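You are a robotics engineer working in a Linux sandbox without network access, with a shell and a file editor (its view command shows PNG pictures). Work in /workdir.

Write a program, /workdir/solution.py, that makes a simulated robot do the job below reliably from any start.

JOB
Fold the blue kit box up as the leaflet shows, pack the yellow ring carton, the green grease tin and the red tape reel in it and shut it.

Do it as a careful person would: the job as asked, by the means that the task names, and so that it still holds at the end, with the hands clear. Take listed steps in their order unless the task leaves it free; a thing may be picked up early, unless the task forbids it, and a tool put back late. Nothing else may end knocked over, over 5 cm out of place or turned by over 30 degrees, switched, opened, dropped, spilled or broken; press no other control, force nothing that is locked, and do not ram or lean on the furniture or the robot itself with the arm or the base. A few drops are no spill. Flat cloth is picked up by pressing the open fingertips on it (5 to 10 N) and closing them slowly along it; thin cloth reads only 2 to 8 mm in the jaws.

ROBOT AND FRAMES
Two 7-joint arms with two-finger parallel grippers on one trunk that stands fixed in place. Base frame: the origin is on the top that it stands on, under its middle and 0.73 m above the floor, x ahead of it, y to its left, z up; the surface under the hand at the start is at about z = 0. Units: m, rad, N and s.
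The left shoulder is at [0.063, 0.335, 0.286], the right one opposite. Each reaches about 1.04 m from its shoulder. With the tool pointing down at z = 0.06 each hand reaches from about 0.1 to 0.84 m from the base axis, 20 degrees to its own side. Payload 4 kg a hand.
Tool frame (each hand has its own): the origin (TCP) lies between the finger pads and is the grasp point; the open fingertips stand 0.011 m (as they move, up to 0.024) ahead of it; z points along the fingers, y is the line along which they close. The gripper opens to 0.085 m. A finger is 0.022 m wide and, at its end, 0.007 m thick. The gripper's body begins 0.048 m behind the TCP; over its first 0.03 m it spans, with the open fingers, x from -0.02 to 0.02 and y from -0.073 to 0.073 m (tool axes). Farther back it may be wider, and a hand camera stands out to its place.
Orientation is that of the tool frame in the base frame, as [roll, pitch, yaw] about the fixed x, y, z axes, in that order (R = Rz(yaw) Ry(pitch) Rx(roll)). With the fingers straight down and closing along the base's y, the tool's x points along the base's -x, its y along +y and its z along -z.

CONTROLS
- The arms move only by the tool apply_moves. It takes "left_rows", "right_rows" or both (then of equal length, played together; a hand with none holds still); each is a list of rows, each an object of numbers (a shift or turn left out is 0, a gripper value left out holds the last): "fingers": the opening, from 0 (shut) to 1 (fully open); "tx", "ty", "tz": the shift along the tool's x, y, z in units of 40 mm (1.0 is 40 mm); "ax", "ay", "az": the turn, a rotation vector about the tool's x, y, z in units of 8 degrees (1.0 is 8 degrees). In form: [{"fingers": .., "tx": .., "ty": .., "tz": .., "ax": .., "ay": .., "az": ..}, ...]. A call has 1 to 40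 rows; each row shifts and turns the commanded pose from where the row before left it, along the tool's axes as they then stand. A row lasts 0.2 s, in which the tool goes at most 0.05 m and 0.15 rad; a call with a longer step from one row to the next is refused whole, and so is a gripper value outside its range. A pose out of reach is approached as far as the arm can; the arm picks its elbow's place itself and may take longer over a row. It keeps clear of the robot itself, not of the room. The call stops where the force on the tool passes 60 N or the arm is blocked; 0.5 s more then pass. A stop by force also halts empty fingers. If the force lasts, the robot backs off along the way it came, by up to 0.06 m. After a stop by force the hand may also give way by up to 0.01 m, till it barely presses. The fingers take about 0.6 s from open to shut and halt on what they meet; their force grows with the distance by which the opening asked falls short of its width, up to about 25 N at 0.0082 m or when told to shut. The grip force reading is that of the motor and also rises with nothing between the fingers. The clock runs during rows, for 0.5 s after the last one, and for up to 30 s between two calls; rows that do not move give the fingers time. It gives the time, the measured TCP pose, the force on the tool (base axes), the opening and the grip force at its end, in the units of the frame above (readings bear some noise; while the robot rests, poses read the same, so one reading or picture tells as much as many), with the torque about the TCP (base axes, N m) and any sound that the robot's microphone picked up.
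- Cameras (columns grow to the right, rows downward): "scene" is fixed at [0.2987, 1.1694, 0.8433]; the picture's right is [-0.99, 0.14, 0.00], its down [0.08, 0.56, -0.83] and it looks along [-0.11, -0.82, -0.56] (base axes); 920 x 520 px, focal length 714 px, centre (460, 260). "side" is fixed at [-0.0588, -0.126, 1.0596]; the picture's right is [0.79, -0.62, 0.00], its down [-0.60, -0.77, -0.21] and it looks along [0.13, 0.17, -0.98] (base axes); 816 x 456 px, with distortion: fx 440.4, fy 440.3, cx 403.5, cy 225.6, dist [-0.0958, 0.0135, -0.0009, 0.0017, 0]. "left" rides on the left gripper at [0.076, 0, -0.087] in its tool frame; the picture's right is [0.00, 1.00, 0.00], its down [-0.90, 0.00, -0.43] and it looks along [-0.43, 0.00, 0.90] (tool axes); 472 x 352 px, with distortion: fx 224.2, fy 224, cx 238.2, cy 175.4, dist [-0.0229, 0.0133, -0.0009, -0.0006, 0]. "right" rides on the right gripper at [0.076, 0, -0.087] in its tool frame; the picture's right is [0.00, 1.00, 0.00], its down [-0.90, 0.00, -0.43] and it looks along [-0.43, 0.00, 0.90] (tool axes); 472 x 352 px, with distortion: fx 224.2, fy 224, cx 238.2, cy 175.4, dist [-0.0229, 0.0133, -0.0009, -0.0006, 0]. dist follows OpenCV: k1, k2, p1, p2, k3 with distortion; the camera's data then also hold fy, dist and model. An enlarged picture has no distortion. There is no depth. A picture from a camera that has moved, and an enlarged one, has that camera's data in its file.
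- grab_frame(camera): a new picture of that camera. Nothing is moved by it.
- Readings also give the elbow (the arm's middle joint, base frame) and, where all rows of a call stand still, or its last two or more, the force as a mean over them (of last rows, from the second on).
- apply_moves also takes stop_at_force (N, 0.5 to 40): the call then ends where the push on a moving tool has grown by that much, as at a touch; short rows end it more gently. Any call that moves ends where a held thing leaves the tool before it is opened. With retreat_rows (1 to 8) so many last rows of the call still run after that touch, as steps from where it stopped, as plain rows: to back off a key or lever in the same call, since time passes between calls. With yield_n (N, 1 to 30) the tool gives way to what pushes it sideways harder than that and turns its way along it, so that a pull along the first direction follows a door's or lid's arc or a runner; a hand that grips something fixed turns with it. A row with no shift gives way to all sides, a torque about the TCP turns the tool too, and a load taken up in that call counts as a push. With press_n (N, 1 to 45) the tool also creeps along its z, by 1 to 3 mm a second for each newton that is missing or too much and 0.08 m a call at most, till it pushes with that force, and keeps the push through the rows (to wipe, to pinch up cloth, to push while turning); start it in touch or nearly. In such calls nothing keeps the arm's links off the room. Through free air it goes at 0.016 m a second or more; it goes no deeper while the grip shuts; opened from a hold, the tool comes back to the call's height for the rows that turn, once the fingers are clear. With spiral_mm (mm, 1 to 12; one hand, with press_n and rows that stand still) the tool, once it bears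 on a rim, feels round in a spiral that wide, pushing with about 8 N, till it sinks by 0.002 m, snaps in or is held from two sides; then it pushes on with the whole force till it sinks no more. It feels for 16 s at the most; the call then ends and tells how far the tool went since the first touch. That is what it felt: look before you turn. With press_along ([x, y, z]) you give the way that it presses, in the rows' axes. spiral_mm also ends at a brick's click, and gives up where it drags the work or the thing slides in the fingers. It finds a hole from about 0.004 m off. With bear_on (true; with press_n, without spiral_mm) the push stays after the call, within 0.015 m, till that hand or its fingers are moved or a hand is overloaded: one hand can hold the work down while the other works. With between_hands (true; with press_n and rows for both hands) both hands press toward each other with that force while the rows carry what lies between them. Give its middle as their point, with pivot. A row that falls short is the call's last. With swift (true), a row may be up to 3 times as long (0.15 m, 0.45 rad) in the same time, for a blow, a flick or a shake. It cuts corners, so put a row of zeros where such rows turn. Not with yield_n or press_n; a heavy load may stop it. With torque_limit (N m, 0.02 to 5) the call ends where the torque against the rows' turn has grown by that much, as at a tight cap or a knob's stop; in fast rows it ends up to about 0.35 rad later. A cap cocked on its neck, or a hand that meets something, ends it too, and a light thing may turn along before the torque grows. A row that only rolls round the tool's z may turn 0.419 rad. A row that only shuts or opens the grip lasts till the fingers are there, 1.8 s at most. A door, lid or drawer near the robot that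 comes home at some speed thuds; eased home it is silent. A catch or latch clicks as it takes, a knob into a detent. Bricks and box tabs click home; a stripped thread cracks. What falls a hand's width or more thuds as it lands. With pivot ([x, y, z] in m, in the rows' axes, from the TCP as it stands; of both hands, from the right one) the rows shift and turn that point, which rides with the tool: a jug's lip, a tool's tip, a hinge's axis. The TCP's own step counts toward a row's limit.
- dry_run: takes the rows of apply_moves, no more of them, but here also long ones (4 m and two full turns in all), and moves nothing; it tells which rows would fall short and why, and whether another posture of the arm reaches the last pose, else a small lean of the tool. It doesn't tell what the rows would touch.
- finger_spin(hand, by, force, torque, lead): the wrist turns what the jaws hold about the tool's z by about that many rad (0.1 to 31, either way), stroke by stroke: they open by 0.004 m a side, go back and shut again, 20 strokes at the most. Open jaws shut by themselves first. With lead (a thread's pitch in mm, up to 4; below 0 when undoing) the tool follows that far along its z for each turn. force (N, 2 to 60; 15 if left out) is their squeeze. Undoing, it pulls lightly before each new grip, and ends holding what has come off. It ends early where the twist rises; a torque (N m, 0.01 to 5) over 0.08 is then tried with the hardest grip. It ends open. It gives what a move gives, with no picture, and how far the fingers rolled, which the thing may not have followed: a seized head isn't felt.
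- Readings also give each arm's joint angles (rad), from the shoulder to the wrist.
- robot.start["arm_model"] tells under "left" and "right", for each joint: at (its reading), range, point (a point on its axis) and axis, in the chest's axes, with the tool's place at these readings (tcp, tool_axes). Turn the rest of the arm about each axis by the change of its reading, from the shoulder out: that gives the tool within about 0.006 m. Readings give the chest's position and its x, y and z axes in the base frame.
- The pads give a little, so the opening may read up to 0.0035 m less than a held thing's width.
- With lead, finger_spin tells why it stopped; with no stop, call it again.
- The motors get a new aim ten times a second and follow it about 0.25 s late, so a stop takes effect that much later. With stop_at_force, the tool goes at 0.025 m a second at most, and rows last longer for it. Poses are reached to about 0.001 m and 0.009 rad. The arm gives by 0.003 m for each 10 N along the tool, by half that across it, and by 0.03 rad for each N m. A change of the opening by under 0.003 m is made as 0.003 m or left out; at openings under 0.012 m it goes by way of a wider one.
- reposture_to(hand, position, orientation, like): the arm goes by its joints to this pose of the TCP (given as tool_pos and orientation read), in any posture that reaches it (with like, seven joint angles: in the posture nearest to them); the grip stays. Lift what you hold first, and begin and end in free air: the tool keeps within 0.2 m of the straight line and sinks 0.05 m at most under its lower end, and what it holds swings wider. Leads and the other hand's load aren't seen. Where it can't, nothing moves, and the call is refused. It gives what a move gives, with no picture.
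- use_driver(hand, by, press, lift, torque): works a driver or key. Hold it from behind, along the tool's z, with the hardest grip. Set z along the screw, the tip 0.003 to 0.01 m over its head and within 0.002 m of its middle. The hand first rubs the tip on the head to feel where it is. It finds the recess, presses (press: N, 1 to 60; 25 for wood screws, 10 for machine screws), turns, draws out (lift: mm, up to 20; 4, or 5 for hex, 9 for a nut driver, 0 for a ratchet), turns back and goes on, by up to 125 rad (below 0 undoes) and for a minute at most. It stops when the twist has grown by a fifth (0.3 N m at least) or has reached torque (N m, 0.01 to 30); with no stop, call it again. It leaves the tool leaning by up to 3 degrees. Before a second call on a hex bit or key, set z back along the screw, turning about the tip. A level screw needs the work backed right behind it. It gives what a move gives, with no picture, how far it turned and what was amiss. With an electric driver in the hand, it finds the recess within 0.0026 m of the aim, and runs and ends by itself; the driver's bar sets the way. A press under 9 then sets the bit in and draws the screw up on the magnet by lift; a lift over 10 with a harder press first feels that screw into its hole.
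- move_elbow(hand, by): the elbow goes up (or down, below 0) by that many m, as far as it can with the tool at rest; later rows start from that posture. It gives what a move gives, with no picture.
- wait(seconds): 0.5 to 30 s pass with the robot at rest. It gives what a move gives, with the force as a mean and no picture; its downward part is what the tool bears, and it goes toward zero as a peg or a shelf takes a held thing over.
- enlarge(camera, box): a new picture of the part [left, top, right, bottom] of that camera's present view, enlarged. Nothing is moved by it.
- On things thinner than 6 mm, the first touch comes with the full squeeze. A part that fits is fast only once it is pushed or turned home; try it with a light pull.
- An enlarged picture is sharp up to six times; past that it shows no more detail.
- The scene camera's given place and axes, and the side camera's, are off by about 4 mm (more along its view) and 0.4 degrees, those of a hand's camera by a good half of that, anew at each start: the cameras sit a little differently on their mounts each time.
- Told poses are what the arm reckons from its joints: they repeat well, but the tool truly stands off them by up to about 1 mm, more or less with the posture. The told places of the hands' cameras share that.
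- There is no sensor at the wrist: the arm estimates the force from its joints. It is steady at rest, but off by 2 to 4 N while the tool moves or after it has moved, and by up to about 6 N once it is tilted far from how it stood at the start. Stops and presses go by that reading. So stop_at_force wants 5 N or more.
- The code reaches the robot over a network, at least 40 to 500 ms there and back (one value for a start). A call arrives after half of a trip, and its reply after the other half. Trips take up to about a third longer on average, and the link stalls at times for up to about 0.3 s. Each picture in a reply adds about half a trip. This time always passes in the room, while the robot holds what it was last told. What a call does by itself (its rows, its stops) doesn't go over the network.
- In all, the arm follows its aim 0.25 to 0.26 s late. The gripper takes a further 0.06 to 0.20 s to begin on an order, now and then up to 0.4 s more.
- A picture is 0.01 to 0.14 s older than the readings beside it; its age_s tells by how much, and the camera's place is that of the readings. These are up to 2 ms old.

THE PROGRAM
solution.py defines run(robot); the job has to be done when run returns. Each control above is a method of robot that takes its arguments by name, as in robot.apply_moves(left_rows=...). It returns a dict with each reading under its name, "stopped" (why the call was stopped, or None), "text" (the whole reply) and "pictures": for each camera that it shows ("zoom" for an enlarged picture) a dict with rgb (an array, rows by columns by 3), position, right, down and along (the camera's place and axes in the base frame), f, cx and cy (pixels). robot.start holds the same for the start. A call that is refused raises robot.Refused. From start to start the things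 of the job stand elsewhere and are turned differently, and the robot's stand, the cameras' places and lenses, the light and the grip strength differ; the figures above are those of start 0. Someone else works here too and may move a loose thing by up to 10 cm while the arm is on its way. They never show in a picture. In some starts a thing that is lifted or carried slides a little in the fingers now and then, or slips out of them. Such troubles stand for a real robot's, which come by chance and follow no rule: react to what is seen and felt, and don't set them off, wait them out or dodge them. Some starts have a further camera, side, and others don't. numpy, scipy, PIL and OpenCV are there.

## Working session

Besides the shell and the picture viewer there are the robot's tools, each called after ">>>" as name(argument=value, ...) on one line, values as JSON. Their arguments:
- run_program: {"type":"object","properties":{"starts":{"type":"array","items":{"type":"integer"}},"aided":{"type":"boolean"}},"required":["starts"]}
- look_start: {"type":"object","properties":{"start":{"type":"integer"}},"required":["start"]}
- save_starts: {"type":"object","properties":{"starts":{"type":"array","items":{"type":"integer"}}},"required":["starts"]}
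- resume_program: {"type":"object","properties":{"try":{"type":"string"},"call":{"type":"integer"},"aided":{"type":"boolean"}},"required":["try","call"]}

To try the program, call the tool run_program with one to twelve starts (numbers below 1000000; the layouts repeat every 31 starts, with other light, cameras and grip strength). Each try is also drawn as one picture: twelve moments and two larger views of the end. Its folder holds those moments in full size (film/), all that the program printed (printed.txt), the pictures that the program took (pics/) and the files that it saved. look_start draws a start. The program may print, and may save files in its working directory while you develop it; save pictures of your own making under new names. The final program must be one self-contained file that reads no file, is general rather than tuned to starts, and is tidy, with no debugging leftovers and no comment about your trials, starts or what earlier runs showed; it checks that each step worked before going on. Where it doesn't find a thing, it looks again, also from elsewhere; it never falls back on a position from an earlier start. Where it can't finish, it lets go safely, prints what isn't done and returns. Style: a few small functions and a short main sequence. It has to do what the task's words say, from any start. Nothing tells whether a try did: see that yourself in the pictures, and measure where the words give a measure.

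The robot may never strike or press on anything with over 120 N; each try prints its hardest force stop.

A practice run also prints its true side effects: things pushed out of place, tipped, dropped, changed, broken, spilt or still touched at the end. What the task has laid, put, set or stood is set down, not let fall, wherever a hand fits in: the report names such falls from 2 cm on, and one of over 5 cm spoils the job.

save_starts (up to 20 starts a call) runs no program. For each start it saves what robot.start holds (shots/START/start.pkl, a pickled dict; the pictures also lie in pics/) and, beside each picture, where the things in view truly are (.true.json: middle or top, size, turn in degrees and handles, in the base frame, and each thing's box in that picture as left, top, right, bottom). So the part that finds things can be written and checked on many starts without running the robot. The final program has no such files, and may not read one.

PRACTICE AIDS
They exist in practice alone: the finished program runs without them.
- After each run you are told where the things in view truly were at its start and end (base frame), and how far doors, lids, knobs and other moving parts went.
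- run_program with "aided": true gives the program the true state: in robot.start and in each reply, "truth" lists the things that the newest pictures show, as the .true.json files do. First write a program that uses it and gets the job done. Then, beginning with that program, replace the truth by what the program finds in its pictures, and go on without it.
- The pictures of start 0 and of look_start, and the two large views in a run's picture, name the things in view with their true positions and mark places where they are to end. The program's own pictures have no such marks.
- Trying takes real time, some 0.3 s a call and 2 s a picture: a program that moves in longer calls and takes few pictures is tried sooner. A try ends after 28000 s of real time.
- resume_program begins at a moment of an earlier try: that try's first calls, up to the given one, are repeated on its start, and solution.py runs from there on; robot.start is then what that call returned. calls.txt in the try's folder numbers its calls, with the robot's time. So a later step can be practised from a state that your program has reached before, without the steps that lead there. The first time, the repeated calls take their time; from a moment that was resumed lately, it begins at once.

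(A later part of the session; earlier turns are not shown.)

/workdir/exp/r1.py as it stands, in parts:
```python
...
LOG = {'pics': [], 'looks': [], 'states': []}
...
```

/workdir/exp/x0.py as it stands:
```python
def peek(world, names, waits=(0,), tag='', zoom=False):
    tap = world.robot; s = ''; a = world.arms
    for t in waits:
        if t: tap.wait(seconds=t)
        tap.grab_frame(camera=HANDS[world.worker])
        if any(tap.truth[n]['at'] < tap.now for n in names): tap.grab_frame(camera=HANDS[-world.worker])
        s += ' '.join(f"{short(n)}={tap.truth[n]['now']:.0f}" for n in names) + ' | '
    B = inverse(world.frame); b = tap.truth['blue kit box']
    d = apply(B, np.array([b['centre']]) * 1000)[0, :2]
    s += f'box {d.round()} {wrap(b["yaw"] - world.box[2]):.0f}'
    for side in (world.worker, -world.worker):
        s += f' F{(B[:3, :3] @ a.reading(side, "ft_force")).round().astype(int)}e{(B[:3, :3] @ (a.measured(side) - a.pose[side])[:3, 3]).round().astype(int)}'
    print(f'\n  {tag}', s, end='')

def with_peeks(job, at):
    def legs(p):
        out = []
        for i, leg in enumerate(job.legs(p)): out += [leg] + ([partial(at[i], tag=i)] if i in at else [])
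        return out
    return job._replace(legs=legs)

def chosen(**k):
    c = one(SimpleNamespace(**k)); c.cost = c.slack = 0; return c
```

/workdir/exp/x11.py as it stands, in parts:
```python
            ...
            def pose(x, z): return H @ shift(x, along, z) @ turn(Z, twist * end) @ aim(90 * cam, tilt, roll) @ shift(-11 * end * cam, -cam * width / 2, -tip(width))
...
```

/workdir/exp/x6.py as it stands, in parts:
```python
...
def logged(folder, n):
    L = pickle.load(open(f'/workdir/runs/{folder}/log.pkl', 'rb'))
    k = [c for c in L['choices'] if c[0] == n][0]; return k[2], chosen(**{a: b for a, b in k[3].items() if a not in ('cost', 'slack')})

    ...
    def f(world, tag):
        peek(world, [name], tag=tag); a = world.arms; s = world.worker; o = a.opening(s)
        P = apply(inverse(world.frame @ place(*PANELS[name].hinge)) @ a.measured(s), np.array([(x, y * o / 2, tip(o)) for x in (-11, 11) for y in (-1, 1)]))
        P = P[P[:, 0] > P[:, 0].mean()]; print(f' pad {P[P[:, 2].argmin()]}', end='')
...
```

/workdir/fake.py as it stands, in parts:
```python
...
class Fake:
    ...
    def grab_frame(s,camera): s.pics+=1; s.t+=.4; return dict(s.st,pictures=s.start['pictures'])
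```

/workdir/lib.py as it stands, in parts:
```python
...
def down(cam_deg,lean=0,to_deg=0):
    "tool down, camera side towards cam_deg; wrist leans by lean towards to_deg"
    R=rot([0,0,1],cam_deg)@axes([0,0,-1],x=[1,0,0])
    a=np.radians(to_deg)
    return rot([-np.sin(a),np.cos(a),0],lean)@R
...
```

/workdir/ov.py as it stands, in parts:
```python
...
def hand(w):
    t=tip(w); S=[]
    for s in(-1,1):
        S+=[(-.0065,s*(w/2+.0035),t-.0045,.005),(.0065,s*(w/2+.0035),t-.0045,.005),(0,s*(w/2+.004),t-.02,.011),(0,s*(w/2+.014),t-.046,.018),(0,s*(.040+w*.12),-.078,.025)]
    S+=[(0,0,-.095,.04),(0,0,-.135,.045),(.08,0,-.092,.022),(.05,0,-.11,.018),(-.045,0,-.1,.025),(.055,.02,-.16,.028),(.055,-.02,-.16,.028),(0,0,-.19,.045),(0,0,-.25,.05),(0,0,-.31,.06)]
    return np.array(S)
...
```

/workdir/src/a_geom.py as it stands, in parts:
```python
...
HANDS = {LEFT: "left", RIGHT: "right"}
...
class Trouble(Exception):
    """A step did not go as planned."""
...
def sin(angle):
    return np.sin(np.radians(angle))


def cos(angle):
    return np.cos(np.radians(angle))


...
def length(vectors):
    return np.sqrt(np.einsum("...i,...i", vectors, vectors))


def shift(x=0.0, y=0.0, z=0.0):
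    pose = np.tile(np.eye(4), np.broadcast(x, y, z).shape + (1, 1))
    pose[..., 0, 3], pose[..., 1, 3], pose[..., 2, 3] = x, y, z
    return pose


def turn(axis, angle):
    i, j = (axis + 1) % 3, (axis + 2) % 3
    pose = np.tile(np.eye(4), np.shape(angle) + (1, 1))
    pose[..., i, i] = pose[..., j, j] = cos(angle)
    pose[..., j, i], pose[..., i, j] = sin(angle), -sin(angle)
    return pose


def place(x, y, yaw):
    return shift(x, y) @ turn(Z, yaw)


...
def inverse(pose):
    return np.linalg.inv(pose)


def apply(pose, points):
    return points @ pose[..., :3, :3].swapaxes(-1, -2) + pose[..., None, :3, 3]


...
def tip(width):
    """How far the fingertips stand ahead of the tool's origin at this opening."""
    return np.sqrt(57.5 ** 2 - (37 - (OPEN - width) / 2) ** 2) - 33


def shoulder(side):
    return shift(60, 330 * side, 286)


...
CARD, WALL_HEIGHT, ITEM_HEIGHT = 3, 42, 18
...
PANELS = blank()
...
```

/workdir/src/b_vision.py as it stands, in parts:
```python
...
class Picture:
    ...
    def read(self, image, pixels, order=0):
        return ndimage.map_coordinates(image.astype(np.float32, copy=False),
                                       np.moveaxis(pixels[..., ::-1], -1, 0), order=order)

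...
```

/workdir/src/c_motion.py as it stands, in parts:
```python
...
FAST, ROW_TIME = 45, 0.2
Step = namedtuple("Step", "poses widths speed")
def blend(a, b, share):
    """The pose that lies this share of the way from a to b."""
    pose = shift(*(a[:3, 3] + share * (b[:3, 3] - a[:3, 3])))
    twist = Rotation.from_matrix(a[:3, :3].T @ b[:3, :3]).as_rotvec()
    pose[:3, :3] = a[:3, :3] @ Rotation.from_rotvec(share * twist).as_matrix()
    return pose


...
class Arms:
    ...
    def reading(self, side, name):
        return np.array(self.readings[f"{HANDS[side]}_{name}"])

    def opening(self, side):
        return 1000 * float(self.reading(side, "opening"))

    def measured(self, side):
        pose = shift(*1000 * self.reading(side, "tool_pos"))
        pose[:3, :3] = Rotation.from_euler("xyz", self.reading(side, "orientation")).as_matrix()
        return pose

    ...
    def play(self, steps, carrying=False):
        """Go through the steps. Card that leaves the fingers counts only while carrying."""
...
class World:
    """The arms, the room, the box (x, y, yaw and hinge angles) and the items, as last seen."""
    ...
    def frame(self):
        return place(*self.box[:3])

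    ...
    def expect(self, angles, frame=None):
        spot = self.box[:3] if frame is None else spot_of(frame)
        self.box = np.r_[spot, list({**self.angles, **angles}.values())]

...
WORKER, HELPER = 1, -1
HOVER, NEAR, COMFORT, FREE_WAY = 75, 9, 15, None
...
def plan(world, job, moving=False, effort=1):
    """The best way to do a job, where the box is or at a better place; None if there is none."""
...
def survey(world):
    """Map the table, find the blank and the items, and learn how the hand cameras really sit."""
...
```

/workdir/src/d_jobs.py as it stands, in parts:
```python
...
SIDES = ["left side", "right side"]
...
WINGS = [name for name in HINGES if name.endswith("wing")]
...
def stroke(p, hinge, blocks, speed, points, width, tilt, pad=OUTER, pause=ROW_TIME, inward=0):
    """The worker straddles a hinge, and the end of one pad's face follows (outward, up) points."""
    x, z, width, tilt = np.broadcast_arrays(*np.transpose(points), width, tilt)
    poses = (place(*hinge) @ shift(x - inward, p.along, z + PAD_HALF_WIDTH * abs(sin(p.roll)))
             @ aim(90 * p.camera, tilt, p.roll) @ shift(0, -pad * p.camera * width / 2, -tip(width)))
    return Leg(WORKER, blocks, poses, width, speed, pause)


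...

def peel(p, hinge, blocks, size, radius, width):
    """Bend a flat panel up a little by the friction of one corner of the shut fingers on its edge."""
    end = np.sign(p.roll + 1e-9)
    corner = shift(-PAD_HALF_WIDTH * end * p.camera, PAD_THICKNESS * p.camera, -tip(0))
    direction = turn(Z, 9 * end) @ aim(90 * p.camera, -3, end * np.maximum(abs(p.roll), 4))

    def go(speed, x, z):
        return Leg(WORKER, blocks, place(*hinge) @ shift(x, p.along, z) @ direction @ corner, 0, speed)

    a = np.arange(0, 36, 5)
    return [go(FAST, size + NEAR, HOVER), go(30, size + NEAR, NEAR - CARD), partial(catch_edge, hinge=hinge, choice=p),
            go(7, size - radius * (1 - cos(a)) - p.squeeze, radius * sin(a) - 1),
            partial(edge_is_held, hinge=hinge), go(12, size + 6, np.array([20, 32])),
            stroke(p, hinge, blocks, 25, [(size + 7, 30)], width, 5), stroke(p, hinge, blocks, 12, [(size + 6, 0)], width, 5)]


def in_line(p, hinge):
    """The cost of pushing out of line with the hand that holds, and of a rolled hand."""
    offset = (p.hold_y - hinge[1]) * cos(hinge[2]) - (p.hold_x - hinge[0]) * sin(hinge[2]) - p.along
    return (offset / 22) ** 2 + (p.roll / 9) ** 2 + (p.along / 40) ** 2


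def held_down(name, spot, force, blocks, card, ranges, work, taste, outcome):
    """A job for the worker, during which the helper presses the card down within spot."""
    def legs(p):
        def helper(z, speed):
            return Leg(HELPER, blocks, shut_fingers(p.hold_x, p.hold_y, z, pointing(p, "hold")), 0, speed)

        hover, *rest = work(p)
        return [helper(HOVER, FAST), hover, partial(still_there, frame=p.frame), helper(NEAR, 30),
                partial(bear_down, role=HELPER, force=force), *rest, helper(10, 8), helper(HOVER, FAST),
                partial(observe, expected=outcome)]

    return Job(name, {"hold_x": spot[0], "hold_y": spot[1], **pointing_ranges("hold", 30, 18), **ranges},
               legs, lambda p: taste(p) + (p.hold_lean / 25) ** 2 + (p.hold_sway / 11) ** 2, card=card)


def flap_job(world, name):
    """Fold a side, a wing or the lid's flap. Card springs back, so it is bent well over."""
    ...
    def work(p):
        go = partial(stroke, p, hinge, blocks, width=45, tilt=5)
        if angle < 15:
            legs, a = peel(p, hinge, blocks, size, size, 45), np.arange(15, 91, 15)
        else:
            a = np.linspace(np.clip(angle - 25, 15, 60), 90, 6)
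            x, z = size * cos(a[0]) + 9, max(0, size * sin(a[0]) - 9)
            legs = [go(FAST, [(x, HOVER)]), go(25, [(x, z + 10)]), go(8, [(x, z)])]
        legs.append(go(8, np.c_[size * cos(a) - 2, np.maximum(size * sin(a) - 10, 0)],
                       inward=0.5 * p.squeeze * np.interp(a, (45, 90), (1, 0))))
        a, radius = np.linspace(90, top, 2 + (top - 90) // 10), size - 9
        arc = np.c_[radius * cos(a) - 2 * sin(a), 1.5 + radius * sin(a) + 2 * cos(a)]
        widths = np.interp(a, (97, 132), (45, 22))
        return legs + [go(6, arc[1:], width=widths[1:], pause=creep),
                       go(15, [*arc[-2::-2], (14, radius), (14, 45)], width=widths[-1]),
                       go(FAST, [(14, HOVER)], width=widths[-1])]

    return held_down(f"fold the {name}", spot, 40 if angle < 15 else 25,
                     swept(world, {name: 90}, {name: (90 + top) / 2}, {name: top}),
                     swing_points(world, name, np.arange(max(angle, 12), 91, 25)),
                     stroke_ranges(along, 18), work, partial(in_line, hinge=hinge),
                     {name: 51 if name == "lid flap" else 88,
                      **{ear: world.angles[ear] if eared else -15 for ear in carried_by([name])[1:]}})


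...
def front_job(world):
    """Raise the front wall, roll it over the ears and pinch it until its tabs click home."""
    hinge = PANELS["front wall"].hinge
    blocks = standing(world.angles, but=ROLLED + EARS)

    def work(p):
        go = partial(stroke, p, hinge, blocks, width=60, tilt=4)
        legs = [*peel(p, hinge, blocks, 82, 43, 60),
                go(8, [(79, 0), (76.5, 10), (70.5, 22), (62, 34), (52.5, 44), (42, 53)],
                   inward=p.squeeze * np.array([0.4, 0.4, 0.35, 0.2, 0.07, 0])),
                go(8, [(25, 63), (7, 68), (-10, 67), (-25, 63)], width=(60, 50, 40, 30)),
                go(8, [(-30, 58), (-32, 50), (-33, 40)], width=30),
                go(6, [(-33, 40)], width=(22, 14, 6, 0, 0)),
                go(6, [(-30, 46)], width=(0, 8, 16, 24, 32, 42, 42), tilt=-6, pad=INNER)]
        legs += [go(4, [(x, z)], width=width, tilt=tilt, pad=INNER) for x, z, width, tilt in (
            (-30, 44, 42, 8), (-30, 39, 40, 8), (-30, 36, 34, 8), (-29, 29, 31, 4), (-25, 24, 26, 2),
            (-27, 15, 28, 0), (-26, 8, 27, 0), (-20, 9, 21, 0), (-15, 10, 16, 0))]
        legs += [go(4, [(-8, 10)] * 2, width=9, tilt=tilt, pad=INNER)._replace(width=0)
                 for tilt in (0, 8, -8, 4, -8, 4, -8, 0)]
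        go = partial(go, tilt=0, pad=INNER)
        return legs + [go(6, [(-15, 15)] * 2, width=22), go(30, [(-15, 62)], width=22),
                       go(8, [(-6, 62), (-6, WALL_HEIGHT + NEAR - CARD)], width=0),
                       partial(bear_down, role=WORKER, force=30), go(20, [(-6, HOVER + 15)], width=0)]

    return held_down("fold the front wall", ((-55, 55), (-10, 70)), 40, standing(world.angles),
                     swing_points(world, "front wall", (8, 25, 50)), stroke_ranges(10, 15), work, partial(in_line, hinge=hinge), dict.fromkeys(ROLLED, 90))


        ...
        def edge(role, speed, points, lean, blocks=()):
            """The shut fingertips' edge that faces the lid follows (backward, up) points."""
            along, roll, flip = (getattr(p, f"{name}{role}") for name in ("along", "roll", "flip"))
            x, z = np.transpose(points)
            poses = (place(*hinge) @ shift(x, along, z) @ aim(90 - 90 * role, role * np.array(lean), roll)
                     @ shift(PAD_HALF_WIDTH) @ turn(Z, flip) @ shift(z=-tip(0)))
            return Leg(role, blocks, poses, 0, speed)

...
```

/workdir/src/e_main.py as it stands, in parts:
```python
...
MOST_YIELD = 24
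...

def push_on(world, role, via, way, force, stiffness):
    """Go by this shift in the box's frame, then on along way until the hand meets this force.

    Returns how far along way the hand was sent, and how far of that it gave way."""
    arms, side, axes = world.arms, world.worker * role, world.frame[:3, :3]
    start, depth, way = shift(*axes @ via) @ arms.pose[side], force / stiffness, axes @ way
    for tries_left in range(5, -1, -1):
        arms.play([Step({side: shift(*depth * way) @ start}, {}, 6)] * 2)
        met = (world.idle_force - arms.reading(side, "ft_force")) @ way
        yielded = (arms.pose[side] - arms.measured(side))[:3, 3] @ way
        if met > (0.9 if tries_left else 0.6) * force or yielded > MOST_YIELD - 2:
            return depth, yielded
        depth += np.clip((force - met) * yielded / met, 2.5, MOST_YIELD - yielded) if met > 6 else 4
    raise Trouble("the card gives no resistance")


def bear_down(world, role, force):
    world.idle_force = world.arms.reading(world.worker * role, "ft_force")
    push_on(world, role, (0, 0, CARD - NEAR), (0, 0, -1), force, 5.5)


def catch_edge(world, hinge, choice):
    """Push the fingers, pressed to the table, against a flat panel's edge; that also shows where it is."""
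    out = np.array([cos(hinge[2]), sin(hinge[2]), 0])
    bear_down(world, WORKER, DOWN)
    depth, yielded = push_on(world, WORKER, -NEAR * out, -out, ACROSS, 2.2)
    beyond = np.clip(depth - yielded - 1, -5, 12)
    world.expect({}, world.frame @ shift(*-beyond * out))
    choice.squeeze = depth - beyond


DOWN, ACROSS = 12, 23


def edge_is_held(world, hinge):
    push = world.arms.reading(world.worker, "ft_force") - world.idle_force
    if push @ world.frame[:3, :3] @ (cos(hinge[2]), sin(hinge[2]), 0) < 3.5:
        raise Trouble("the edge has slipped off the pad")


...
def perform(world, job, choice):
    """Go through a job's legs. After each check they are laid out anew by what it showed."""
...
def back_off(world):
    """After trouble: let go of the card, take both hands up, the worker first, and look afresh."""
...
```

>>> resume_program(try="069_start15", call=24, aided=true)

```text
start 15: the program ran to its end; ended at 223 s after 147 calls; force stops 0; side effects: kit box is still touched; picture: runs/079_start15/film.png
truly, at the start (base frame, m): blue kit box middle [0.182, 0.123, 0.002], turned -177.0 degrees; yellow ring carton middle [0.303, 0.365, 0.009], turned -122.0 degrees; blue kit box inside top [0.182, 0.122, 0.003], turned -177.0 degrees; green grease tin middle [0.04, -0.179, 0.009], turned -93.0 degrees; red tape reel middle [0.27, -0.253, 0.009], turned -14.0 degrees; leaflet middle [0.524, 0.071, 0.133], turned -88.0 degrees; blue kit box left lid wing middle [0.283, -0.072, 0.002], turned to 0.0 degrees (shut 90.0, open 0.0); blue kit box left back ear middle [0.287, 0.027, 0.002], turned to 0.0 degrees (shut 90.0, open 0.0); blue kit box left front ear middle [0.279, 0.23, 0.002], turned to 0.0 degrees (shut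 90.0, open 0.0); blue kit box lid middle [0.191, -0.074, 0.002], turned to 0.0 degrees (shut 90.0, open 0.0); blue kit box lid flap middle [0.195, -0.165, 0.002], turned to 0.0 degrees (shut 90.0, open 0.0); blue kit box left side middle [0.283, 0.128, 0.002], turned to 0.0 degrees (shut 90.0, open 0.0); blue kit box back wall middle [0.187, 0.022, 0.002], turned to -0.0 degrees (shut 90.0, open 0.0); blue kit box inner wall middle [0.176, 0.27, 0.002], turned to 0.0 degrees (shut 90.0, open 0.0); blue kit box wall top middle [0.177, 0.247, 0.002], turned to 0.0 degrees (shut 90.0, open 0.0); blue kit box front wall middle [0.178, 0.224, 0.002], turned to -0.0 degrees (shut 90.0, open 0.0)
truly, at the end (base frame, m): blue kit box middle [0.081, 0.085, 0.002], turned -159.0 degrees; yellow ring carton middle [0.303, 0.365, 0.009], turned -122.0 degrees; blue kit box inside top [0.082, 0.083, 0.003], turned -159.0 degrees; green grease tin middle [0.04, -0.179, 0.009], turned -93.0 degrees; red tape reel middle [0.27, -0.253, 0.009], turned -14.0 degrees; blue kit box left side middle [0.175, 0.122, 0.002], turned to 0.0 degrees (shut 90.0, open 0.0); blue kit box back wall middle [0.118, -0.009, 0.002], turned to 0.0 degrees (shut 90.0, open 0.0); blue kit box left back ear middle [0.211, 0.028, 0.002], turned to 0.6 degrees (shut 90.0, open 0.0); blue kit box left front ear middle [0.138, 0.217, 0.002], turned to 0.2 degrees (shut 90.0, open 0.0); blue kit box front wall middle [0.044, 0.179, 0.002], turned to 0.2 degrees (shut 90.0, open 0.0); blue kit box right side middle [-0.013, 0.048, 0.002], turned to 0.4 degrees (shut 90.0, open 0.0); blue kit box right back ear middle [0.023, -0.045, 0.002], turned to 1.1 degrees (shut 90.0, open 0.0); blue kit box lid middle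 [0.153, -0.099, 0.002], turned to -0.0 degrees (shut 90.0, open 0.0); blue kit box left lid wing middle [0.239, -0.068, 0.002], turned to 0.0 degrees (shut 90.0, open 0.0); blue kit box wall top middle [0.036, 0.201, 0.002], turned to -0.0 degrees (shut 90.0, open 0.0); blue kit box inner wall middle [0.028, 0.222, 0.002], turned to -0.0 degrees (shut 90.0, open 0.0)
truly, parts that move: blue kit box left lid wing turns from 90 (shut) to 0 (open) degrees: 0 at the start, 0 to 0 on the way, 0 at the end; blue kit box left back ear turns from 90 (shut) to 0 (open) degrees: 0 at the start, 0 to 0.7 on the way, 0.6 at the end; blue kit box left front ear turns from 90 (shut) to 0 (open) degrees: 0 at the start, 0 to 0.2 on the way, 0.2 at the end; blue kit box lid turns from 90 (shut) to 0 (open) degrees: 0 at the start, -0.4 to 0 on the way, -0 at the end; blue kit box lid flap turns from 90 (shut) to 0 (open) degrees: 0 at the start, 0 to 0 on the way, 0 at the end; blue kit box left side turns from 90 (shut) to 0 (open) degrees: 0 at the start, -0.2 to 14.7 on the way, 0 at the end; blue kit box back wall turns from 90 (shut) to 0 (open) degrees: -0 at the start, -0 to 0.4 on the way, 0 at the end; blue kit box inner wall turns from 90 (shut) to 0 (open) degrees: 0 at the start, 0 to 0 on the way, -0 at the end
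[24 42s] left side L0/0
4,14,tw5,r3,t5,w45 rest0.1| F14,5 z-0.3,1.0 pen0.9,-1.1 | a12.9 F15,-6 m0.3 pen2.0
12,19,tw5,r3,t5,w45 rest1.5| F21,8 z-0.1,1.2 pen1.5,-0.5 | a0.1 F-1,-2 m-7.1 pen13.4
20,24,tw5,r3,t5,w45 rest0.1| F26,15 z-0.3,1.1 pen1.5,-0.6 | a0.6 F1,-1 m-6.5 pen14.3
4,14,tw0,r0,t5,w45 rest0.1| F17,9 z-0.1,-0.0 pen0.9,0.7 | a13.4 F16,-0 m0.3 pen1.3
12,19,tw0,r0,t5,w45 rest1.6| F19,7 z-0.2,-0.1 pen0.9,0.7 | a14.7 F21,-4 m1.4 pen1.9
20,24,tw0,r0,t5,w45 rest1.5| F23,20 z-0.2,-0.1 pen1.3,1.1 | a0.3 F3,-2 m-6.4 pen13.3
12,19,tw5,r12,t5,w45 rest0.1| F18,14 z-0.1,4.4 pen0.7,-1.1 | a0.7 F1,-1 m-6.3 pen12.6
12,19,tw2,r12,t5,w45 rest0.1| F17,12 z-0.0,4.5 pen0.4,-0.3 | a0.4 F1,-2 m-4.8 pen0.5
12,19,tw2,r4,t3,w70 rest-0.0| F13,12 z0.0,1.5 pen0.7,0.6 | a0.0 F1,-2 m-7.0 pen6.8
 20 20 2 4 the card gives no resistance
 12 19 2 4 the card gives no resistance
4,22,tw2,r4,t5,w45 rest-0.0| F7,3 z0.3,1.5 pen0.4,0.3 | a-0.0 F3,-2 m-12.0 pen2.8 done
end 223s cpu 2
```

```bash
cd /workdir; rm -rf runs/07[7-9]_*; python - <<'E'
s=open('src/e_main.py').read()
old=s[s.index("def push_on("):s.index("def edge_is_held")]
new='''def push_on(world, role, via, way, force, stiffness):
    """Go by these shifts in the box's frame, then on along way until the hand meets this force.

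    Returns how far along way the hand was sent, and how far of that it gave way."""
    arms, side, axes = world.arms, world.worker * role, world.frame[:3, :3]
    start, depth, way = arms.pose[side], force / stiffness, axes @ way
    world.idle_force = arms.reading(side, "ft_force")
    steps = [Step({side: shift(*axes @ point) @ start}, {}, 6) for point in via]
    for tries_left in range(5, -1, -1):
        arms.play(steps + [Step({side: shift(*axes @ via[-1] + depth * way) @ start}, {}, 6)] * 2)
        steps, met = [], (world.idle_force - arms.reading(side, "ft_force")) @ way
        yielded = (arms.pose[side] - arms.measured(side))[:3, 3] @ way
        if met > (0.9 if tries_left else 0.6) * force or yielded > MOST_YIELD - 2:
            return depth, yielded
        depth += np.clip((force - met) * yielded / met, 1.5, MOST_YIELD - yielded) if met > 5 else 4
    raise Trouble("the card gives no resistance")


def bear_down(world, role, force):
    push_on(world, role, [(0, 0, CARD - NEAR)], (0, 0, -1), force, 5.5)


def catch_edge(world, hinge, choice, force):
    """Run the pad along the table against a flat panel's edge, which also shows where that is.

    An arm that pushes toward its own shoulder tends to rise, so it is aimed a little down."""
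    out, on_table = np.array([cos(hinge[2]), sin(hinge[2]), 0]), np.array([0, 0, -NEAR - 1.8])
    reach = (inverse(world.frame) @ (world.arms.pose[world.worker] - shoulder(world.worker)))[:2, 3]
    way = (0, 0, -max(0.2 * reach @ out[:2] / length(reach), -0.05)) - out
    depth, yielded = push_on(world, WORKER, [on_table, on_table - NEAR * out], way, force, 2.4)
    beyond = np.clip(depth - yielded - 1, -5, 10)
    world.expect({}, world.frame @ shift(*-beyond * out))
    choice.squeeze = depth - beyond


'''
s=s.replace(old,new)
open('src/e_main.py','w').write(s)
s=open('src/d_jobs.py').read()
old=s[s.index("def peel("):s.index("def held_down")]
new='''def peel(p, hinge, blocks, size, radius, width):
    """Bend a flat panel up a little by the friction of one pad on its edge.

    The first, short lift leaves the edge just off the table, where the pad gets a better hold."""
    def go(speed, x, z, pause=ROW_TIME):
        leg = stroke(p, (0, 0, 0), blocks, speed, np.c_[np.zeros(np.size(z)), z], width, 4.5, pause=pause)
        twist = shift(x, p.along) @ turn(Z, 0.25 * p.roll) @ shift(0, -p.along)
        return leg._replace(poses=place(*hinge) @ twist @ leg.poses)

    def lift(force, top, pause):
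        a = np.arange(5, top + 1, 5)
        return [go(30, size + NEAR, NEAR), partial(catch_edge, hinge=hinge, choice=p, force=force),
                go(7, size - radius * (1 - cos(a)) - p.squeeze, radius * sin(a) - 0.5, pause)]

    return [go(FAST, size + NEAR, HOVER), *lift(FORCES[0], 20, 1), go(9, size + 4, 13), *lift(FORCES[1], 35, ROW_TIME),
            partial(edge_is_held, hinge=hinge), go(12, size + 6, (20, 0))]


FORCES = 14, 16.5


def in_line(p, hinge):
    """The cost of pushing out of line with the hand that holds, and of a rolled hand."""
    offset = (p.hold_y - hinge[1]) * cos(hinge[2]) - (p.hold_x - hinge[0]) * sin(hinge[2]) - p.along
    return (offset / 12) ** 2 + (p.roll / 7) ** 2 + (p.along / 40) ** 2


'''
s=s.replace(old,new).replace("spot, 40 if angle","spot, 38 if angle").replace("(-10, 70)), 40,","(-10, 70)), 38,")
s=s.replace("inward=0.5 * p.squeeze * np.interp","inward=0.7 * p.squeeze * np.interp").replace("np.array([0.4, 0.4, 0.35, 0.2, 0.07, 0])","np.array([0.6, 0.6, 0.5, 0.3, 0.1, 0])")
open('src/d_jobs.py','w').write(s)
E
cat > exp/x12.py <<'E'
# peel every flat panel that can be reached, and tell how it went
def run0(robot):
    world = World(robot); survey(world); tap = world.robot; a = world.arms; G = globals(); perform_ = perform
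    catch0 = catch_edge
    def catch(world, hinge, choice, force):
        n = tap.n; catch0(world, hinge, choice, force); f = (world.frame @ place(*hinge))[:3, :3].T @ (a.reading(world.worker, 'ft_force') - world.idle_force)
        n = tap.n - n; print(f' |F{f[0]:.0f},{f[2]:.0f}x{n}', end='')
    G['catch_edge'] = catch
    for name in SIDES + WINGS + ['lid flap']:
        job = flap_job(world, name); c = plan(world, job, effort=2); legs0 = job.legs
        if not c or c.in_the_way: continue
        def look(world):
            tap.grab_frame(camera=HANDS[world.worker]); f = (world.frame @ place(*PANELS[name].hinge))[:3, :3].T @ (a.reading(world.worker, 'ft_force') - world.idle_force)
            print(f' a{tap.truth[name]["now"]:.0f} F{f[0]:.0f}', end='')
        def hold(world): print(f' r{c.roll[0, 0]:.0f} H{a.reading(-world.worker, "ft_force")[2]:.0f}', end='')
        def legs(p):
            L = legs0(p); return L[:5] + [hold] + L[5:8] + [look] + L[8:12] + [look, L[13], look] + L[-3:]
        try: perform(world, job._replace(legs=legs), c)
        except Trouble as e: print(str(e)[:40]); back_off(world)
G0 = globals(); observe0 = observe
def observe(world, expected=(), moved_to=None): observe0(world, {k: 14 for k in expected if not k.endswith('ear')}, moved_to)
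E
./mk2 exp/r1.py exp/x12.py
```

```text
(no output)
```

>>> run_program(starts=[5,11,14,15], aided=true)

```text
start 5: the program ran to its end; ended at 214 s after 135 calls; force stops 0; side effects: none; picture: runs/080_start5/film.png
truly, at the start (base frame, m): blue kit box middle [0.328, -0.334, 0.002], turned -166.0 degrees; yellow ring carton middle [0.131, -0.06, 0.009], turned 167.0 degrees; blue kit box inside top [0.328, -0.336, 0.003], turned -166.0 degrees; green grease tin middle [0.609, -0.382, 0.009], turned -56.0 degrees; red tape reel middle [0.568, -0.585, 0.009], turned -146.0 degrees; leaflet middle [0.443, -0.052, 0.133], turned -57.0 degrees; blue kit box lid middle [0.375, -0.526, 0.002], turned to 0.0 degrees (shut 90.0, open 0.0); blue kit box lid flap middle [0.397, -0.615, 0.002], turned to 0.0 degrees (shut 90.0, open 0.0); blue kit box left lid wing middle [0.465, -0.506, 0.002], turned to 0.0 degrees (shut 90.0, open 0.0); blue kit box inner wall middle [0.292, -0.192, 0.002], turned to 0.0 degrees (shut 90.0, open 0.0); blue kit box left front ear middle [0.401, -0.211, 0.002], turned to 0.0 degrees (shut 90.0, open 0.0); blue kit box right lid wing middle [0.286, -0.55, 0.002], turned to 0.0 degrees (shut 90.0, open 0.0); blue kit box back wall middle [0.352, -0.433, 0.002], turned to -0.0 degrees (shut 90.0, open 0.0); blue kit box wall top middle [0.298, -0.214, 0.002], turned to 0.0 degrees (shut 90.0, open 0.0); blue kit box left back ear middle [0.45, -0.408, 0.002], turned to 0.0 degrees (shut 90.0, open 0.0); blue kit box front wall middle [0.303, -0.236, 0.002], turned to -0.0 degrees (shut 90.0, open 0.0)
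truly, at the end (base frame, m): blue kit box middle [0.326, -0.338, 0.002], turned -165.0 degrees; yellow ring carton middle [0.131, -0.06, 0.009], turned 167.0 degrees; green grease tin middle [0.609, -0.382, 0.009], turned -56.0 degrees; red tape reel middle [0.568, -0.585, 0.009], turned -146.0 degrees; blue kit box lid flap middle [0.402, -0.616, 0.007], turned to 19.9 degrees (shut 90.0, open 0.0); blue kit box lid middle [0.378, -0.529, 0.002], turned to 0.0 degrees (shut 90.0, open 0.0); blue kit box back wall middle [0.353, -0.436, 0.002], turned to -0.0 degrees (shut 90.0, open 0.0); blue kit box right lid wing middle [0.291, -0.555, 0.002], turned to 3.3 degrees (shut 90.0, open 0.0); blue kit box left lid wing middle [0.467, -0.507, 0.002], turned to 0.3 degrees (shut 90.0, open 0.0); blue kit box right back ear middle [0.255, -0.462, 0.002], turned to 0.1 degrees (shut 90.0, open 0.0); blue kit box left back ear middle [0.45, -0.408, 0.004], turned to 0.1 degrees (shut 90.0, open 0.0); blue kit box right side middle [0.228, -0.365, 0.002], turned to 0.5 degrees (shut 90.0, open 0.0); blue kit box left side middle [0.423, -0.311, 0.004], turned to 6.0 degrees (shut 90.0, open 0.0); blue kit box front wall middle [0.299, -0.241, 0.002], turned to 0.0 degrees (shut 90.0, open 0.0); blue kit box right front ear middle [0.201, -0.267, 0.002], turned to 0.0 degrees (shut 90.0, open 0.0); blue kit box wall top middle [0.293, -0.219, 0.002], turned to -0.0 degrees (shut 90.0, open 0.0)
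truly, parts that move: blue kit box lid turns from 90 (shut) to 0 (open) degrees: 0 at the start, -0.1 to 0.2 on the way, 0 at the end; blue kit box lid flap turns from 90 (shut) to 0 (open) degrees: 0 at the start, 0 to 45.6 on the way, 19.9 at the end; blue kit box left lid wing turns from 90 (shut) to 0 (open) degrees: 0 at the start, 0 to 0.3 on the way, 0.3 at the end; blue kit box inner wall turns from 90 (shut) to 0 (open) degrees: 0 at the start, 0 to 0 on the way, -0 at the end; blue kit box left front ear turns from 90 (shut) to 0 (open) degrees: 0 at the start, 0 to 0 on the way, -0 at the end; blue kit box right lid wing turns from 90 (shut) to 0 (open) degrees: 0 at the start, 0 to 3.3 on the way, 3.3 at the end; blue kit box back wall turns from 90 (shut) to 0 (open) degrees: -0 at the start, -0.1 to 0.2 on the way, -0 at the end; blue kit box wall top turns from 90 (shut) to 0 (open) degrees: 0 at the start, 0 to 0 on the way, -0 at the end
[26 43s] left side L7/9 r10 H37 |F13,2x3 a19 F11 |F15,1x3 a6 F2 a6 F2 > ls=6 mv4 
[52 83s] left lid wing R10/11 r-4 H19 |F12,3x3 a0 F2 |F14,6x2 a0 F1 a0 F1 > llw=0 mv1 
[78 124s] right lid wing R14/2 r5 H21 |F12,1x6 a0 F-1 |F16,0x4 a3 F0 a3 F-1 > rlw=3 mv4 
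[109 172s] lid flap R6/14 r0 H21 |F14,0x2 a1 F-1 |F17,1x3 a46 F12 a20 F3 > lf=20 mv4 
end 213s cpu 16

start 11: the program ran to its end; ended at 134 s after 77 calls; force stops 0; side effects: none; picture: runs/080_start11/film.png
truly, at the start (base frame, m): blue kit box middle [0.229, 0.183, 0.002], turned 165.0 degrees; yellow ring carton middle [0.18, 0.537, 0.009], turned 111.0 degrees; blue kit box inside top [0.229, 0.181, 0.003], turned 165.0 degrees; green grease tin middle [0.291, -0.16, 0.009], turned -126.0 degrees; red tape reel middle [0.099, -0.174, 0.009], turned 41.0 degrees; blue kit box left back ear middle [0.3, 0.059, 0.002], turned to 0.0 degrees (shut 90.0, open 0.0); blue kit box left lid wing middle [0.266, -0.034, 0.002], turned to 0.0 degrees (shut 90.0, open 0.0); blue kit box left side middle [0.327, 0.156, 0.002], turned to 0.0 degrees (shut 90.0, open 0.0); leaflet middle [0.503, 0.247, 0.133], turned -87.0 degrees; blue kit box back wall middle [0.203, 0.085, 0.002], turned to -0.0 degrees (shut 90.0, open 0.0); blue kit box lid middle [0.178, -0.007, 0.002], turned to 0.0 degrees (shut 90.0, open 0.0); blue kit box left front ear middle [0.354, 0.255, 0.002], turned to 0.0 degrees (shut 90.0, open 0.0); blue kit box lid flap middle [0.154, -0.096, 0.002], turned to 0.0 degrees (shut 90.0, open 0.0); blue kit box inner wall middle [0.268, 0.324, 0.002], turned to 0.0 degrees (shut 90.0, open 0.0); blue kit box wall top middle [0.262, 0.303, 0.002], turned to 0.0 degrees (shut 90.0, open 0.0); blue kit box right lid wing middle [0.089, 0.014, 0.002], turned to 0.0 degrees (shut 90.0, open 0.0)
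truly, at the end (base frame, m): blue kit box middle [0.215, 0.19, 0.002], turned 168.0 degrees; yellow ring carton middle [0.18, 0.537, 0.009], turned 111.0 degrees; blue kit box inside top [0.214, 0.188, 0.003], turned 168.0 degrees; green grease tin middle [0.291, -0.16, 0.009], turned -126.0 degrees; red tape reel middle [0.099, -0.174, 0.009], turned 41.0 degrees; blue kit box lid flap middle [0.152, -0.092, 0.003], turned to 6.2 degrees (shut 90.0, open 0.0); blue kit box lid middle [0.172, -0.003, 0.002], turned to 0.1 degrees (shut 90.0, open 0.0); blue kit box left lid wing middle [0.261, -0.025, 0.002], turned to 0.6 degrees (shut 90.0, open 0.0); blue kit box back wall middle [0.193, 0.091, 0.002], turned to -0.2 degrees (shut 90.0, open 0.0); blue kit box left back ear middle [0.291, 0.07, 0.002], turned to 0.1 degrees (shut 90.0, open 0.0); blue kit box right lid wing middle [0.082, 0.014, 0.002], turned to 0.1 degrees (shut 90.0, open 0.0); blue kit box right back ear middle [0.094, 0.113, 0.002], turned to 0.2 degrees (shut 90.0, open 0.0); blue kit box left side middle [0.313, 0.168, 0.002], turned to 0.0 degrees (shut 90.0, open 0.0); blue kit box right side middle [0.116, 0.211, 0.002], turned to 0.3 degrees (shut 90.0, open 0.0); blue kit box front wall middle [0.236, 0.289, 0.002], turned to 0.0 degrees (shut 90.0, open 0.0); blue kit box left front ear middle [0.335, 0.268, 0.002], turned to 0.1 degrees (shut 90.0, open 0.0)
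truly, parts that move: blue kit box left back ear turns from 90 (shut) to 0 (open) degrees: 0 at the start, 0 to 0.1 on the way, 0.1 at the end; blue kit box left lid wing turns from 90 (shut) to 0 (open) degrees: 0 at the start, 0 to 0.6 on the way, 0.6 at the end; blue kit box left side turns from 90 (shut) to 0 (open) degrees: 0 at the start, -0.1 to 0.3 on the way, 0 at the end; blue kit box back wall turns from 90 (shut) to 0 (open) degrees: -0 at the start, -0.2 to 0.1 on the way, -0.2 at the end; blue kit box lid turns from 90 (shut) to 0 (open) degrees: 0 at the start, 0 to 0.2 on the way, 0.1 at the end; blue kit box left front ear turns from 90 (shut) to 0 (open) degrees: 0 at the start, 0 to 0.1 on the way, 0.1 at the end; blue kit box lid flap turns from 90 (shut) to 0 (open) degrees: 0 at the start, 0 to 18.6 on the way, 6.2 at the end; blue kit box inner wall turns from 90 (shut) to 0 (open) degrees: 0 at the start, 0 to 0 on the way, -0 at the end
[22 37s] left side L18/-0 r11 H33 |F13,2x2 a0 F2 |F14,5x3 a0 F1 a0 F2 > ls=0 mv3 
[49 83s] lid flap R9/10 r14 H37 |F14,4x3 a19 F14 |F16,7x2 a6 F1 a6 F1 > lf=6 mv3 
end 133s cpu 13

start 14: the program ran to its end; ended at 67 s after 51 calls; force stops 0; side effects: kit box left side is still touched; picture: runs/080_start14/film.png
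truly, at the start (base frame, m): blue kit box middle [0.15, -0.143, 0.002], turned 176.0 degrees; yellow ring carton middle [0.14, 0.153, 0.009], turned -41.0 degrees; blue kit box inside top [0.15, -0.144, 0.003], turned 176.0 degrees; green grease tin middle [0.098, -0.57, 0.009], turned 134.0 degrees; red tape reel middle [-0.002, -0.47, 0.009], turned -51.0 degrees; leaflet middle [0.445, -0.283, 0.133], turned -97.0 degrees; blue kit box left lid wing middle [0.229, -0.348, 0.002], turned to 0.0 degrees (shut 90.0, open 0.0); blue kit box left front ear middle [0.257, -0.047, 0.002], turned to 0.0 degrees (shut 90.0, open 0.0); blue kit box lid flap middle [0.132, -0.431, 0.002], turned to 0.0 degrees (shut 90.0, open 0.0); blue kit box left back ear middle [0.244, -0.249, 0.002], turned to 0.0 degrees (shut 90.0, open 0.0); blue kit box left side middle [0.251, -0.149, 0.002], turned to 0.0 degrees (shut 90.0, open 0.0); blue kit box lid middle [0.138, -0.339, 0.002], turned to 0.0 degrees (shut 90.0, open 0.0)
truly, at the end (base frame, m): blue kit box middle [0.149, -0.143, 0.002], turned 177.0 degrees; yellow ring carton middle [0.14, 0.153, 0.009], turned -41.0 degrees; blue kit box inside top [0.149, -0.145, 0.003], turned 177.0 degrees; green grease tin middle [0.098, -0.57, 0.009], turned 134.0 degrees; red tape reel middle [-0.002, -0.47, 0.009], turned -51.0 degrees; blue kit box left side middle [0.25, -0.149, 0.002], turned to -0.1 degrees (shut 90.0, open 0.0); blue kit box left front ear middle [0.256, -0.047, 0.002], turned to 0.2 degrees (shut 90.0, open 0.0); blue kit box left back ear middle [0.244, -0.25, 0.002], turned to 0.1 degrees (shut 90.0, open 0.0); blue kit box right front ear middle [0.055, -0.035, 0.002], turned to 0.1 degrees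 (shut 90.0, open 0.0); blue kit box front wall middle [0.155, -0.042, 0.002], turned to 0.1 degrees (shut 90.0, open 0.0); blue kit box wall top middle [0.157, -0.019, 0.002], turned to -0.0 degrees (shut 90.0, open 0.0); blue kit box right side middle [0.048, -0.137, 0.002], turned to 0.1 degrees (shut 90.0, open 0.0); blue kit box inner wall middle [0.158, 0.003, 0.002], turned to -0.0 degrees (shut 90.0, open 0.0); blue kit box back wall middle [0.143, -0.244, 0.002], turned to 0.0 degrees (shut 90.0, open 0.0); blue kit box right back ear middle [0.043, -0.238, 0.002], turned to 0.0 degrees (shut 90.0, open 0.0); blue kit box left lid wing middle [0.229, -0.348, 0.002], turned to -0.0 degrees (shut 90.0, open 0.0)
truly, parts that move: blue kit box left lid wing turns from 90 (shut) to 0 (open) degrees: 0 at the start, 0 to 0 on the way, -0 at the end; blue kit box left front ear turns from 90 (shut) to 0 (open) degrees: 0 at the start, 0 to 0.2 on the way, 0.2 at the end; blue kit box lid flap turns from 90 (shut) to 0 (open) degrees: 0 at the start, 0 to 0 on the way, 0 at the end; blue kit box left back ear turns from 90 (shut) to 0 (open) degrees: 0 at the start, 0 to 0.1 on the way, 0.1 at the end; blue kit box left side turns from 90 (shut) to 0 (open) degrees: 0 at the start, -0.1 to 0 on the way, -0.1 at the end; blue kit box lid turns from 90 (shut) to 0 (open) degrees: 0 at the start, 0 to 0 on the way, 0 at the end; blue kit box front wall turns from 90 (shut) to 0 (open) degrees: -0 at the start, -0 to 0.1 on the way, 0.1 at the end; blue kit box wall top turns from 90 (shut) to 0 (open) degrees: 0 at the start, 0 to 0 on the way, -0 at the end
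[20 28s] left side R40/0 r3 H36 |F9,13x6 a-0 F-0 |F10,11x6 a-0 F3 a-0 F2 > ls=-0 mv20 
end 67s cpu 13

start 15: the program ran to its end; ended at 120 s after 74 calls; force stops 0; side effects: none; picture: runs/080_start15/film.png
truly, at the start (base frame, m): blue kit box middle [0.182, 0.123, 0.002], turned -177.0 degrees; yellow ring carton middle [0.303, 0.365, 0.009], turned -122.0 degrees; blue kit box inside top [0.182, 0.122, 0.003], turned -177.0 degrees; green grease tin middle [0.04, -0.179, 0.009], turned -93.0 degrees; red tape reel middle [0.27, -0.253, 0.009], turned -14.0 degrees; leaflet middle [0.524, 0.071, 0.133], turned -88.0 degrees; blue kit box left lid wing middle [0.283, -0.072, 0.002], turned to 0.0 degrees (shut 90.0, open 0.0); blue kit box left back ear middle [0.287, 0.027, 0.002], turned to 0.0 degrees (shut 90.0, open 0.0); blue kit box left front ear middle [0.279, 0.23, 0.002], turned to 0.0 degrees (shut 90.0, open 0.0); blue kit box lid middle [0.191, -0.074, 0.002], turned to 0.0 degrees (shut 90.0, open 0.0); blue kit box lid flap middle [0.195, -0.165, 0.002], turned to 0.0 degrees (shut 90.0, open 0.0); blue kit box left side middle [0.283, 0.128, 0.002], turned to 0.0 degrees (shut 90.0, open 0.0); blue kit box back wall middle [0.187, 0.022, 0.002], turned to -0.0 degrees (shut 90.0, open 0.0); blue kit box inner wall middle [0.176, 0.27, 0.002], turned to 0.0 degrees (shut 90.0, open 0.0); blue kit box wall top middle [0.177, 0.247, 0.002], turned to 0.0 degrees (shut 90.0, open 0.0); blue kit box front wall middle [0.178, 0.224, 0.002], turned to -0.0 degrees (shut 90.0, open 0.0)
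truly, at the end (base frame, m): blue kit box middle [0.177, 0.125, 0.002], turned -177.0 degrees; yellow ring carton middle [0.303, 0.365, 0.009], turned -122.0 degrees; blue kit box inside top [0.177, 0.124, 0.003], turned -177.0 degrees; green grease tin middle [0.04, -0.179, 0.009], turned -93.0 degrees; red tape reel middle [0.27, -0.253, 0.009], turned -14.0 degrees; blue kit box lid flap middle [0.193, -0.163, 0.002], turned to 2.2 degrees (shut 90.0, open 0.0); blue kit box lid middle [0.188, -0.072, 0.002], turned to 0.2 degrees (shut 90.0, open 0.0); blue kit box left lid wing middle [0.28, -0.069, 0.002], turned to 0.6 degrees (shut 90.0, open 0.0); blue kit box back wall middle [0.183, 0.024, 0.002], turned to -0.2 degrees (shut 90.0, open 0.0); blue kit box left back ear middle [0.283, 0.031, 0.002], turned to 0.2 degrees (shut 90.0, open 0.0); blue kit box right lid wing middle [0.097, -0.079, 0.002], turned to 0.1 degrees (shut 90.0, open 0.0); blue kit box right back ear middle [0.082, 0.019, 0.002], turned to 1.1 degrees (shut 90.0, open 0.0); blue kit box left side middle [0.278, 0.131, 0.002], turned to 0.3 degrees (shut 90.0, open 0.0); blue kit box right side middle [0.076, 0.12, 0.002], turned to 0.3 degrees (shut 90.0, open 0.0); blue kit box front wall middle [0.171, 0.226, 0.002], turned to 0.0 degrees (shut 90.0, open 0.0); blue kit box left front ear middle [0.272, 0.233, 0.002], turned to 0.0 degrees (shut 90.0, open 0.0)
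truly, parts that move: blue kit box left lid wing turns from 90 (shut) to 0 (open) degrees: 0 at the start, 0 to 0.6 on the way, 0.6 at the end; blue kit box left back ear turns from 90 (shut) to 0 (open) degrees: 0 at the start, 0 to 0.2 on the way, 0.2 at the end; blue kit box left front ear turns from 90 (shut) to 0 (open) degrees: 0 at the start, 0 to 0 on the way, 0 at the end; blue kit box lid turns from 90 (shut) to 0 (open) degrees: 0 at the start, -0.1 to 0.2 on the way, 0.2 at the end; blue kit box lid flap turns from 90 (shut) to 0 (open) degrees: 0 at the start, 0 to 15.8 on the way, 2.2 at the end; blue kit box left side turns from 90 (shut) to 0 (open) degrees: 0 at the start, 0 to 0.3 on the way, 0.3 at the end; blue kit box back wall turns from 90 (shut) to 0 (open) degrees: -0 at the start, -0.2 to 0.3 on the way, -0.2 at the end; blue kit box inner wall turns from 90 (shut) to 0 (open) degrees: 0 at the start, 0 to 0 on the way, 0 at the end
[23 39s] left side L21/-0 r6 H43 |F15,5x2 a0 F0 |F16,6x3 a0 F-0 a0 F0 > ls=0 mv2 
[51 84s] lid flap R5/11 r10 H38 |F13,9x1 a16 F12 |F20,9x2 a2 F2 a2 F2 > lf=2 mv3 
end 119s cpu 13
```

```bash
cd /workdir; cat > exp/x11.py <<'E'
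ORIGINAL = True
def run0(robot):
    world = World(robot); a = world.arms; tap = world.robot
    name, c = logged(*LOG['from']); name = name[9:]; c.frame = world.frame[None, None]
    job = flap_job(world, name); legs0 = job.legs; hinge = PANELS[name].hinge; size = 39 if name in SIDES else 30.5
    cam = c.camera[0, 0]; end = np.sign(c.roll[0, 0]); print({k: round(float(v[0, 0])) for k, v in vars(c).items() if np.shape(v) == (1, 1)})
    def look(world):
        s = world.worker; tap.grab_frame(camera=HANDS[s]); b = tap.truth['blue kit box']; ang = tap.truth[name]['now']
        H = place(b['centre'][0] * 1000, b['centre'][1] * 1000, b['yaw']) @ place(*hinge); o = a.opening(s); T = inverse(H) @ a.measured(s)
        P = apply(T, np.array([(x * 11 * end * cam, cam * o / 2, tip(o)) for x in (1, -1)]))
        f = H[:3, :3].T @ (a.reading(s, 'ft_force') - world.idle_force); zb = 1.5 + size * sin(ang) - 1.5 * cos(ang); xb = size * cos(ang) + 1.5 * sin(ang)
        print(f'\na{ang:.1f} z{P[0, 2]:.1f} m{zb - P[0, 2]:.1f},{zb - P[1, 2]:.1f} pen{xb - P[0, 0]:.1f},{xb - P[1, 0]:.1f} y{P[0, 1]:.1f} F{f[0]:.0f},{f[1]:.0f},{f[2]:.0f} w{o:.1f} t{-np.degrees(np.arcsin(T[0, 2])):.1f}', end='')
    def legs(p):
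        L = legs0(p); arc = L[7]; out = L[:7] + [look]
        if not hasattr(p, 'frame'): return L
        P = [blend(arc.poses[0, 0], arc.poses[0, 1], -1.0), blend(arc.poses[0, 0], arc.poses[0, 1], -0.5)]
        for k in range(3): P += [arc.poses[0, k], blend(arc.poses[0, k], arc.poses[0, k + 1], 0.5)]
        for pose in P + [arc.poses[0, 3]]: out += [arc._replace(poses=pose[None, None], width=45, pause=0), look]
        return out
    try: perform(world, job._replace(legs=legs), c)
    except Trouble as e: print(e)
E
./mk2 exp/r1.py exp/x0.py exp/x6.py exp/x11.py
```

```text
(no output)
```

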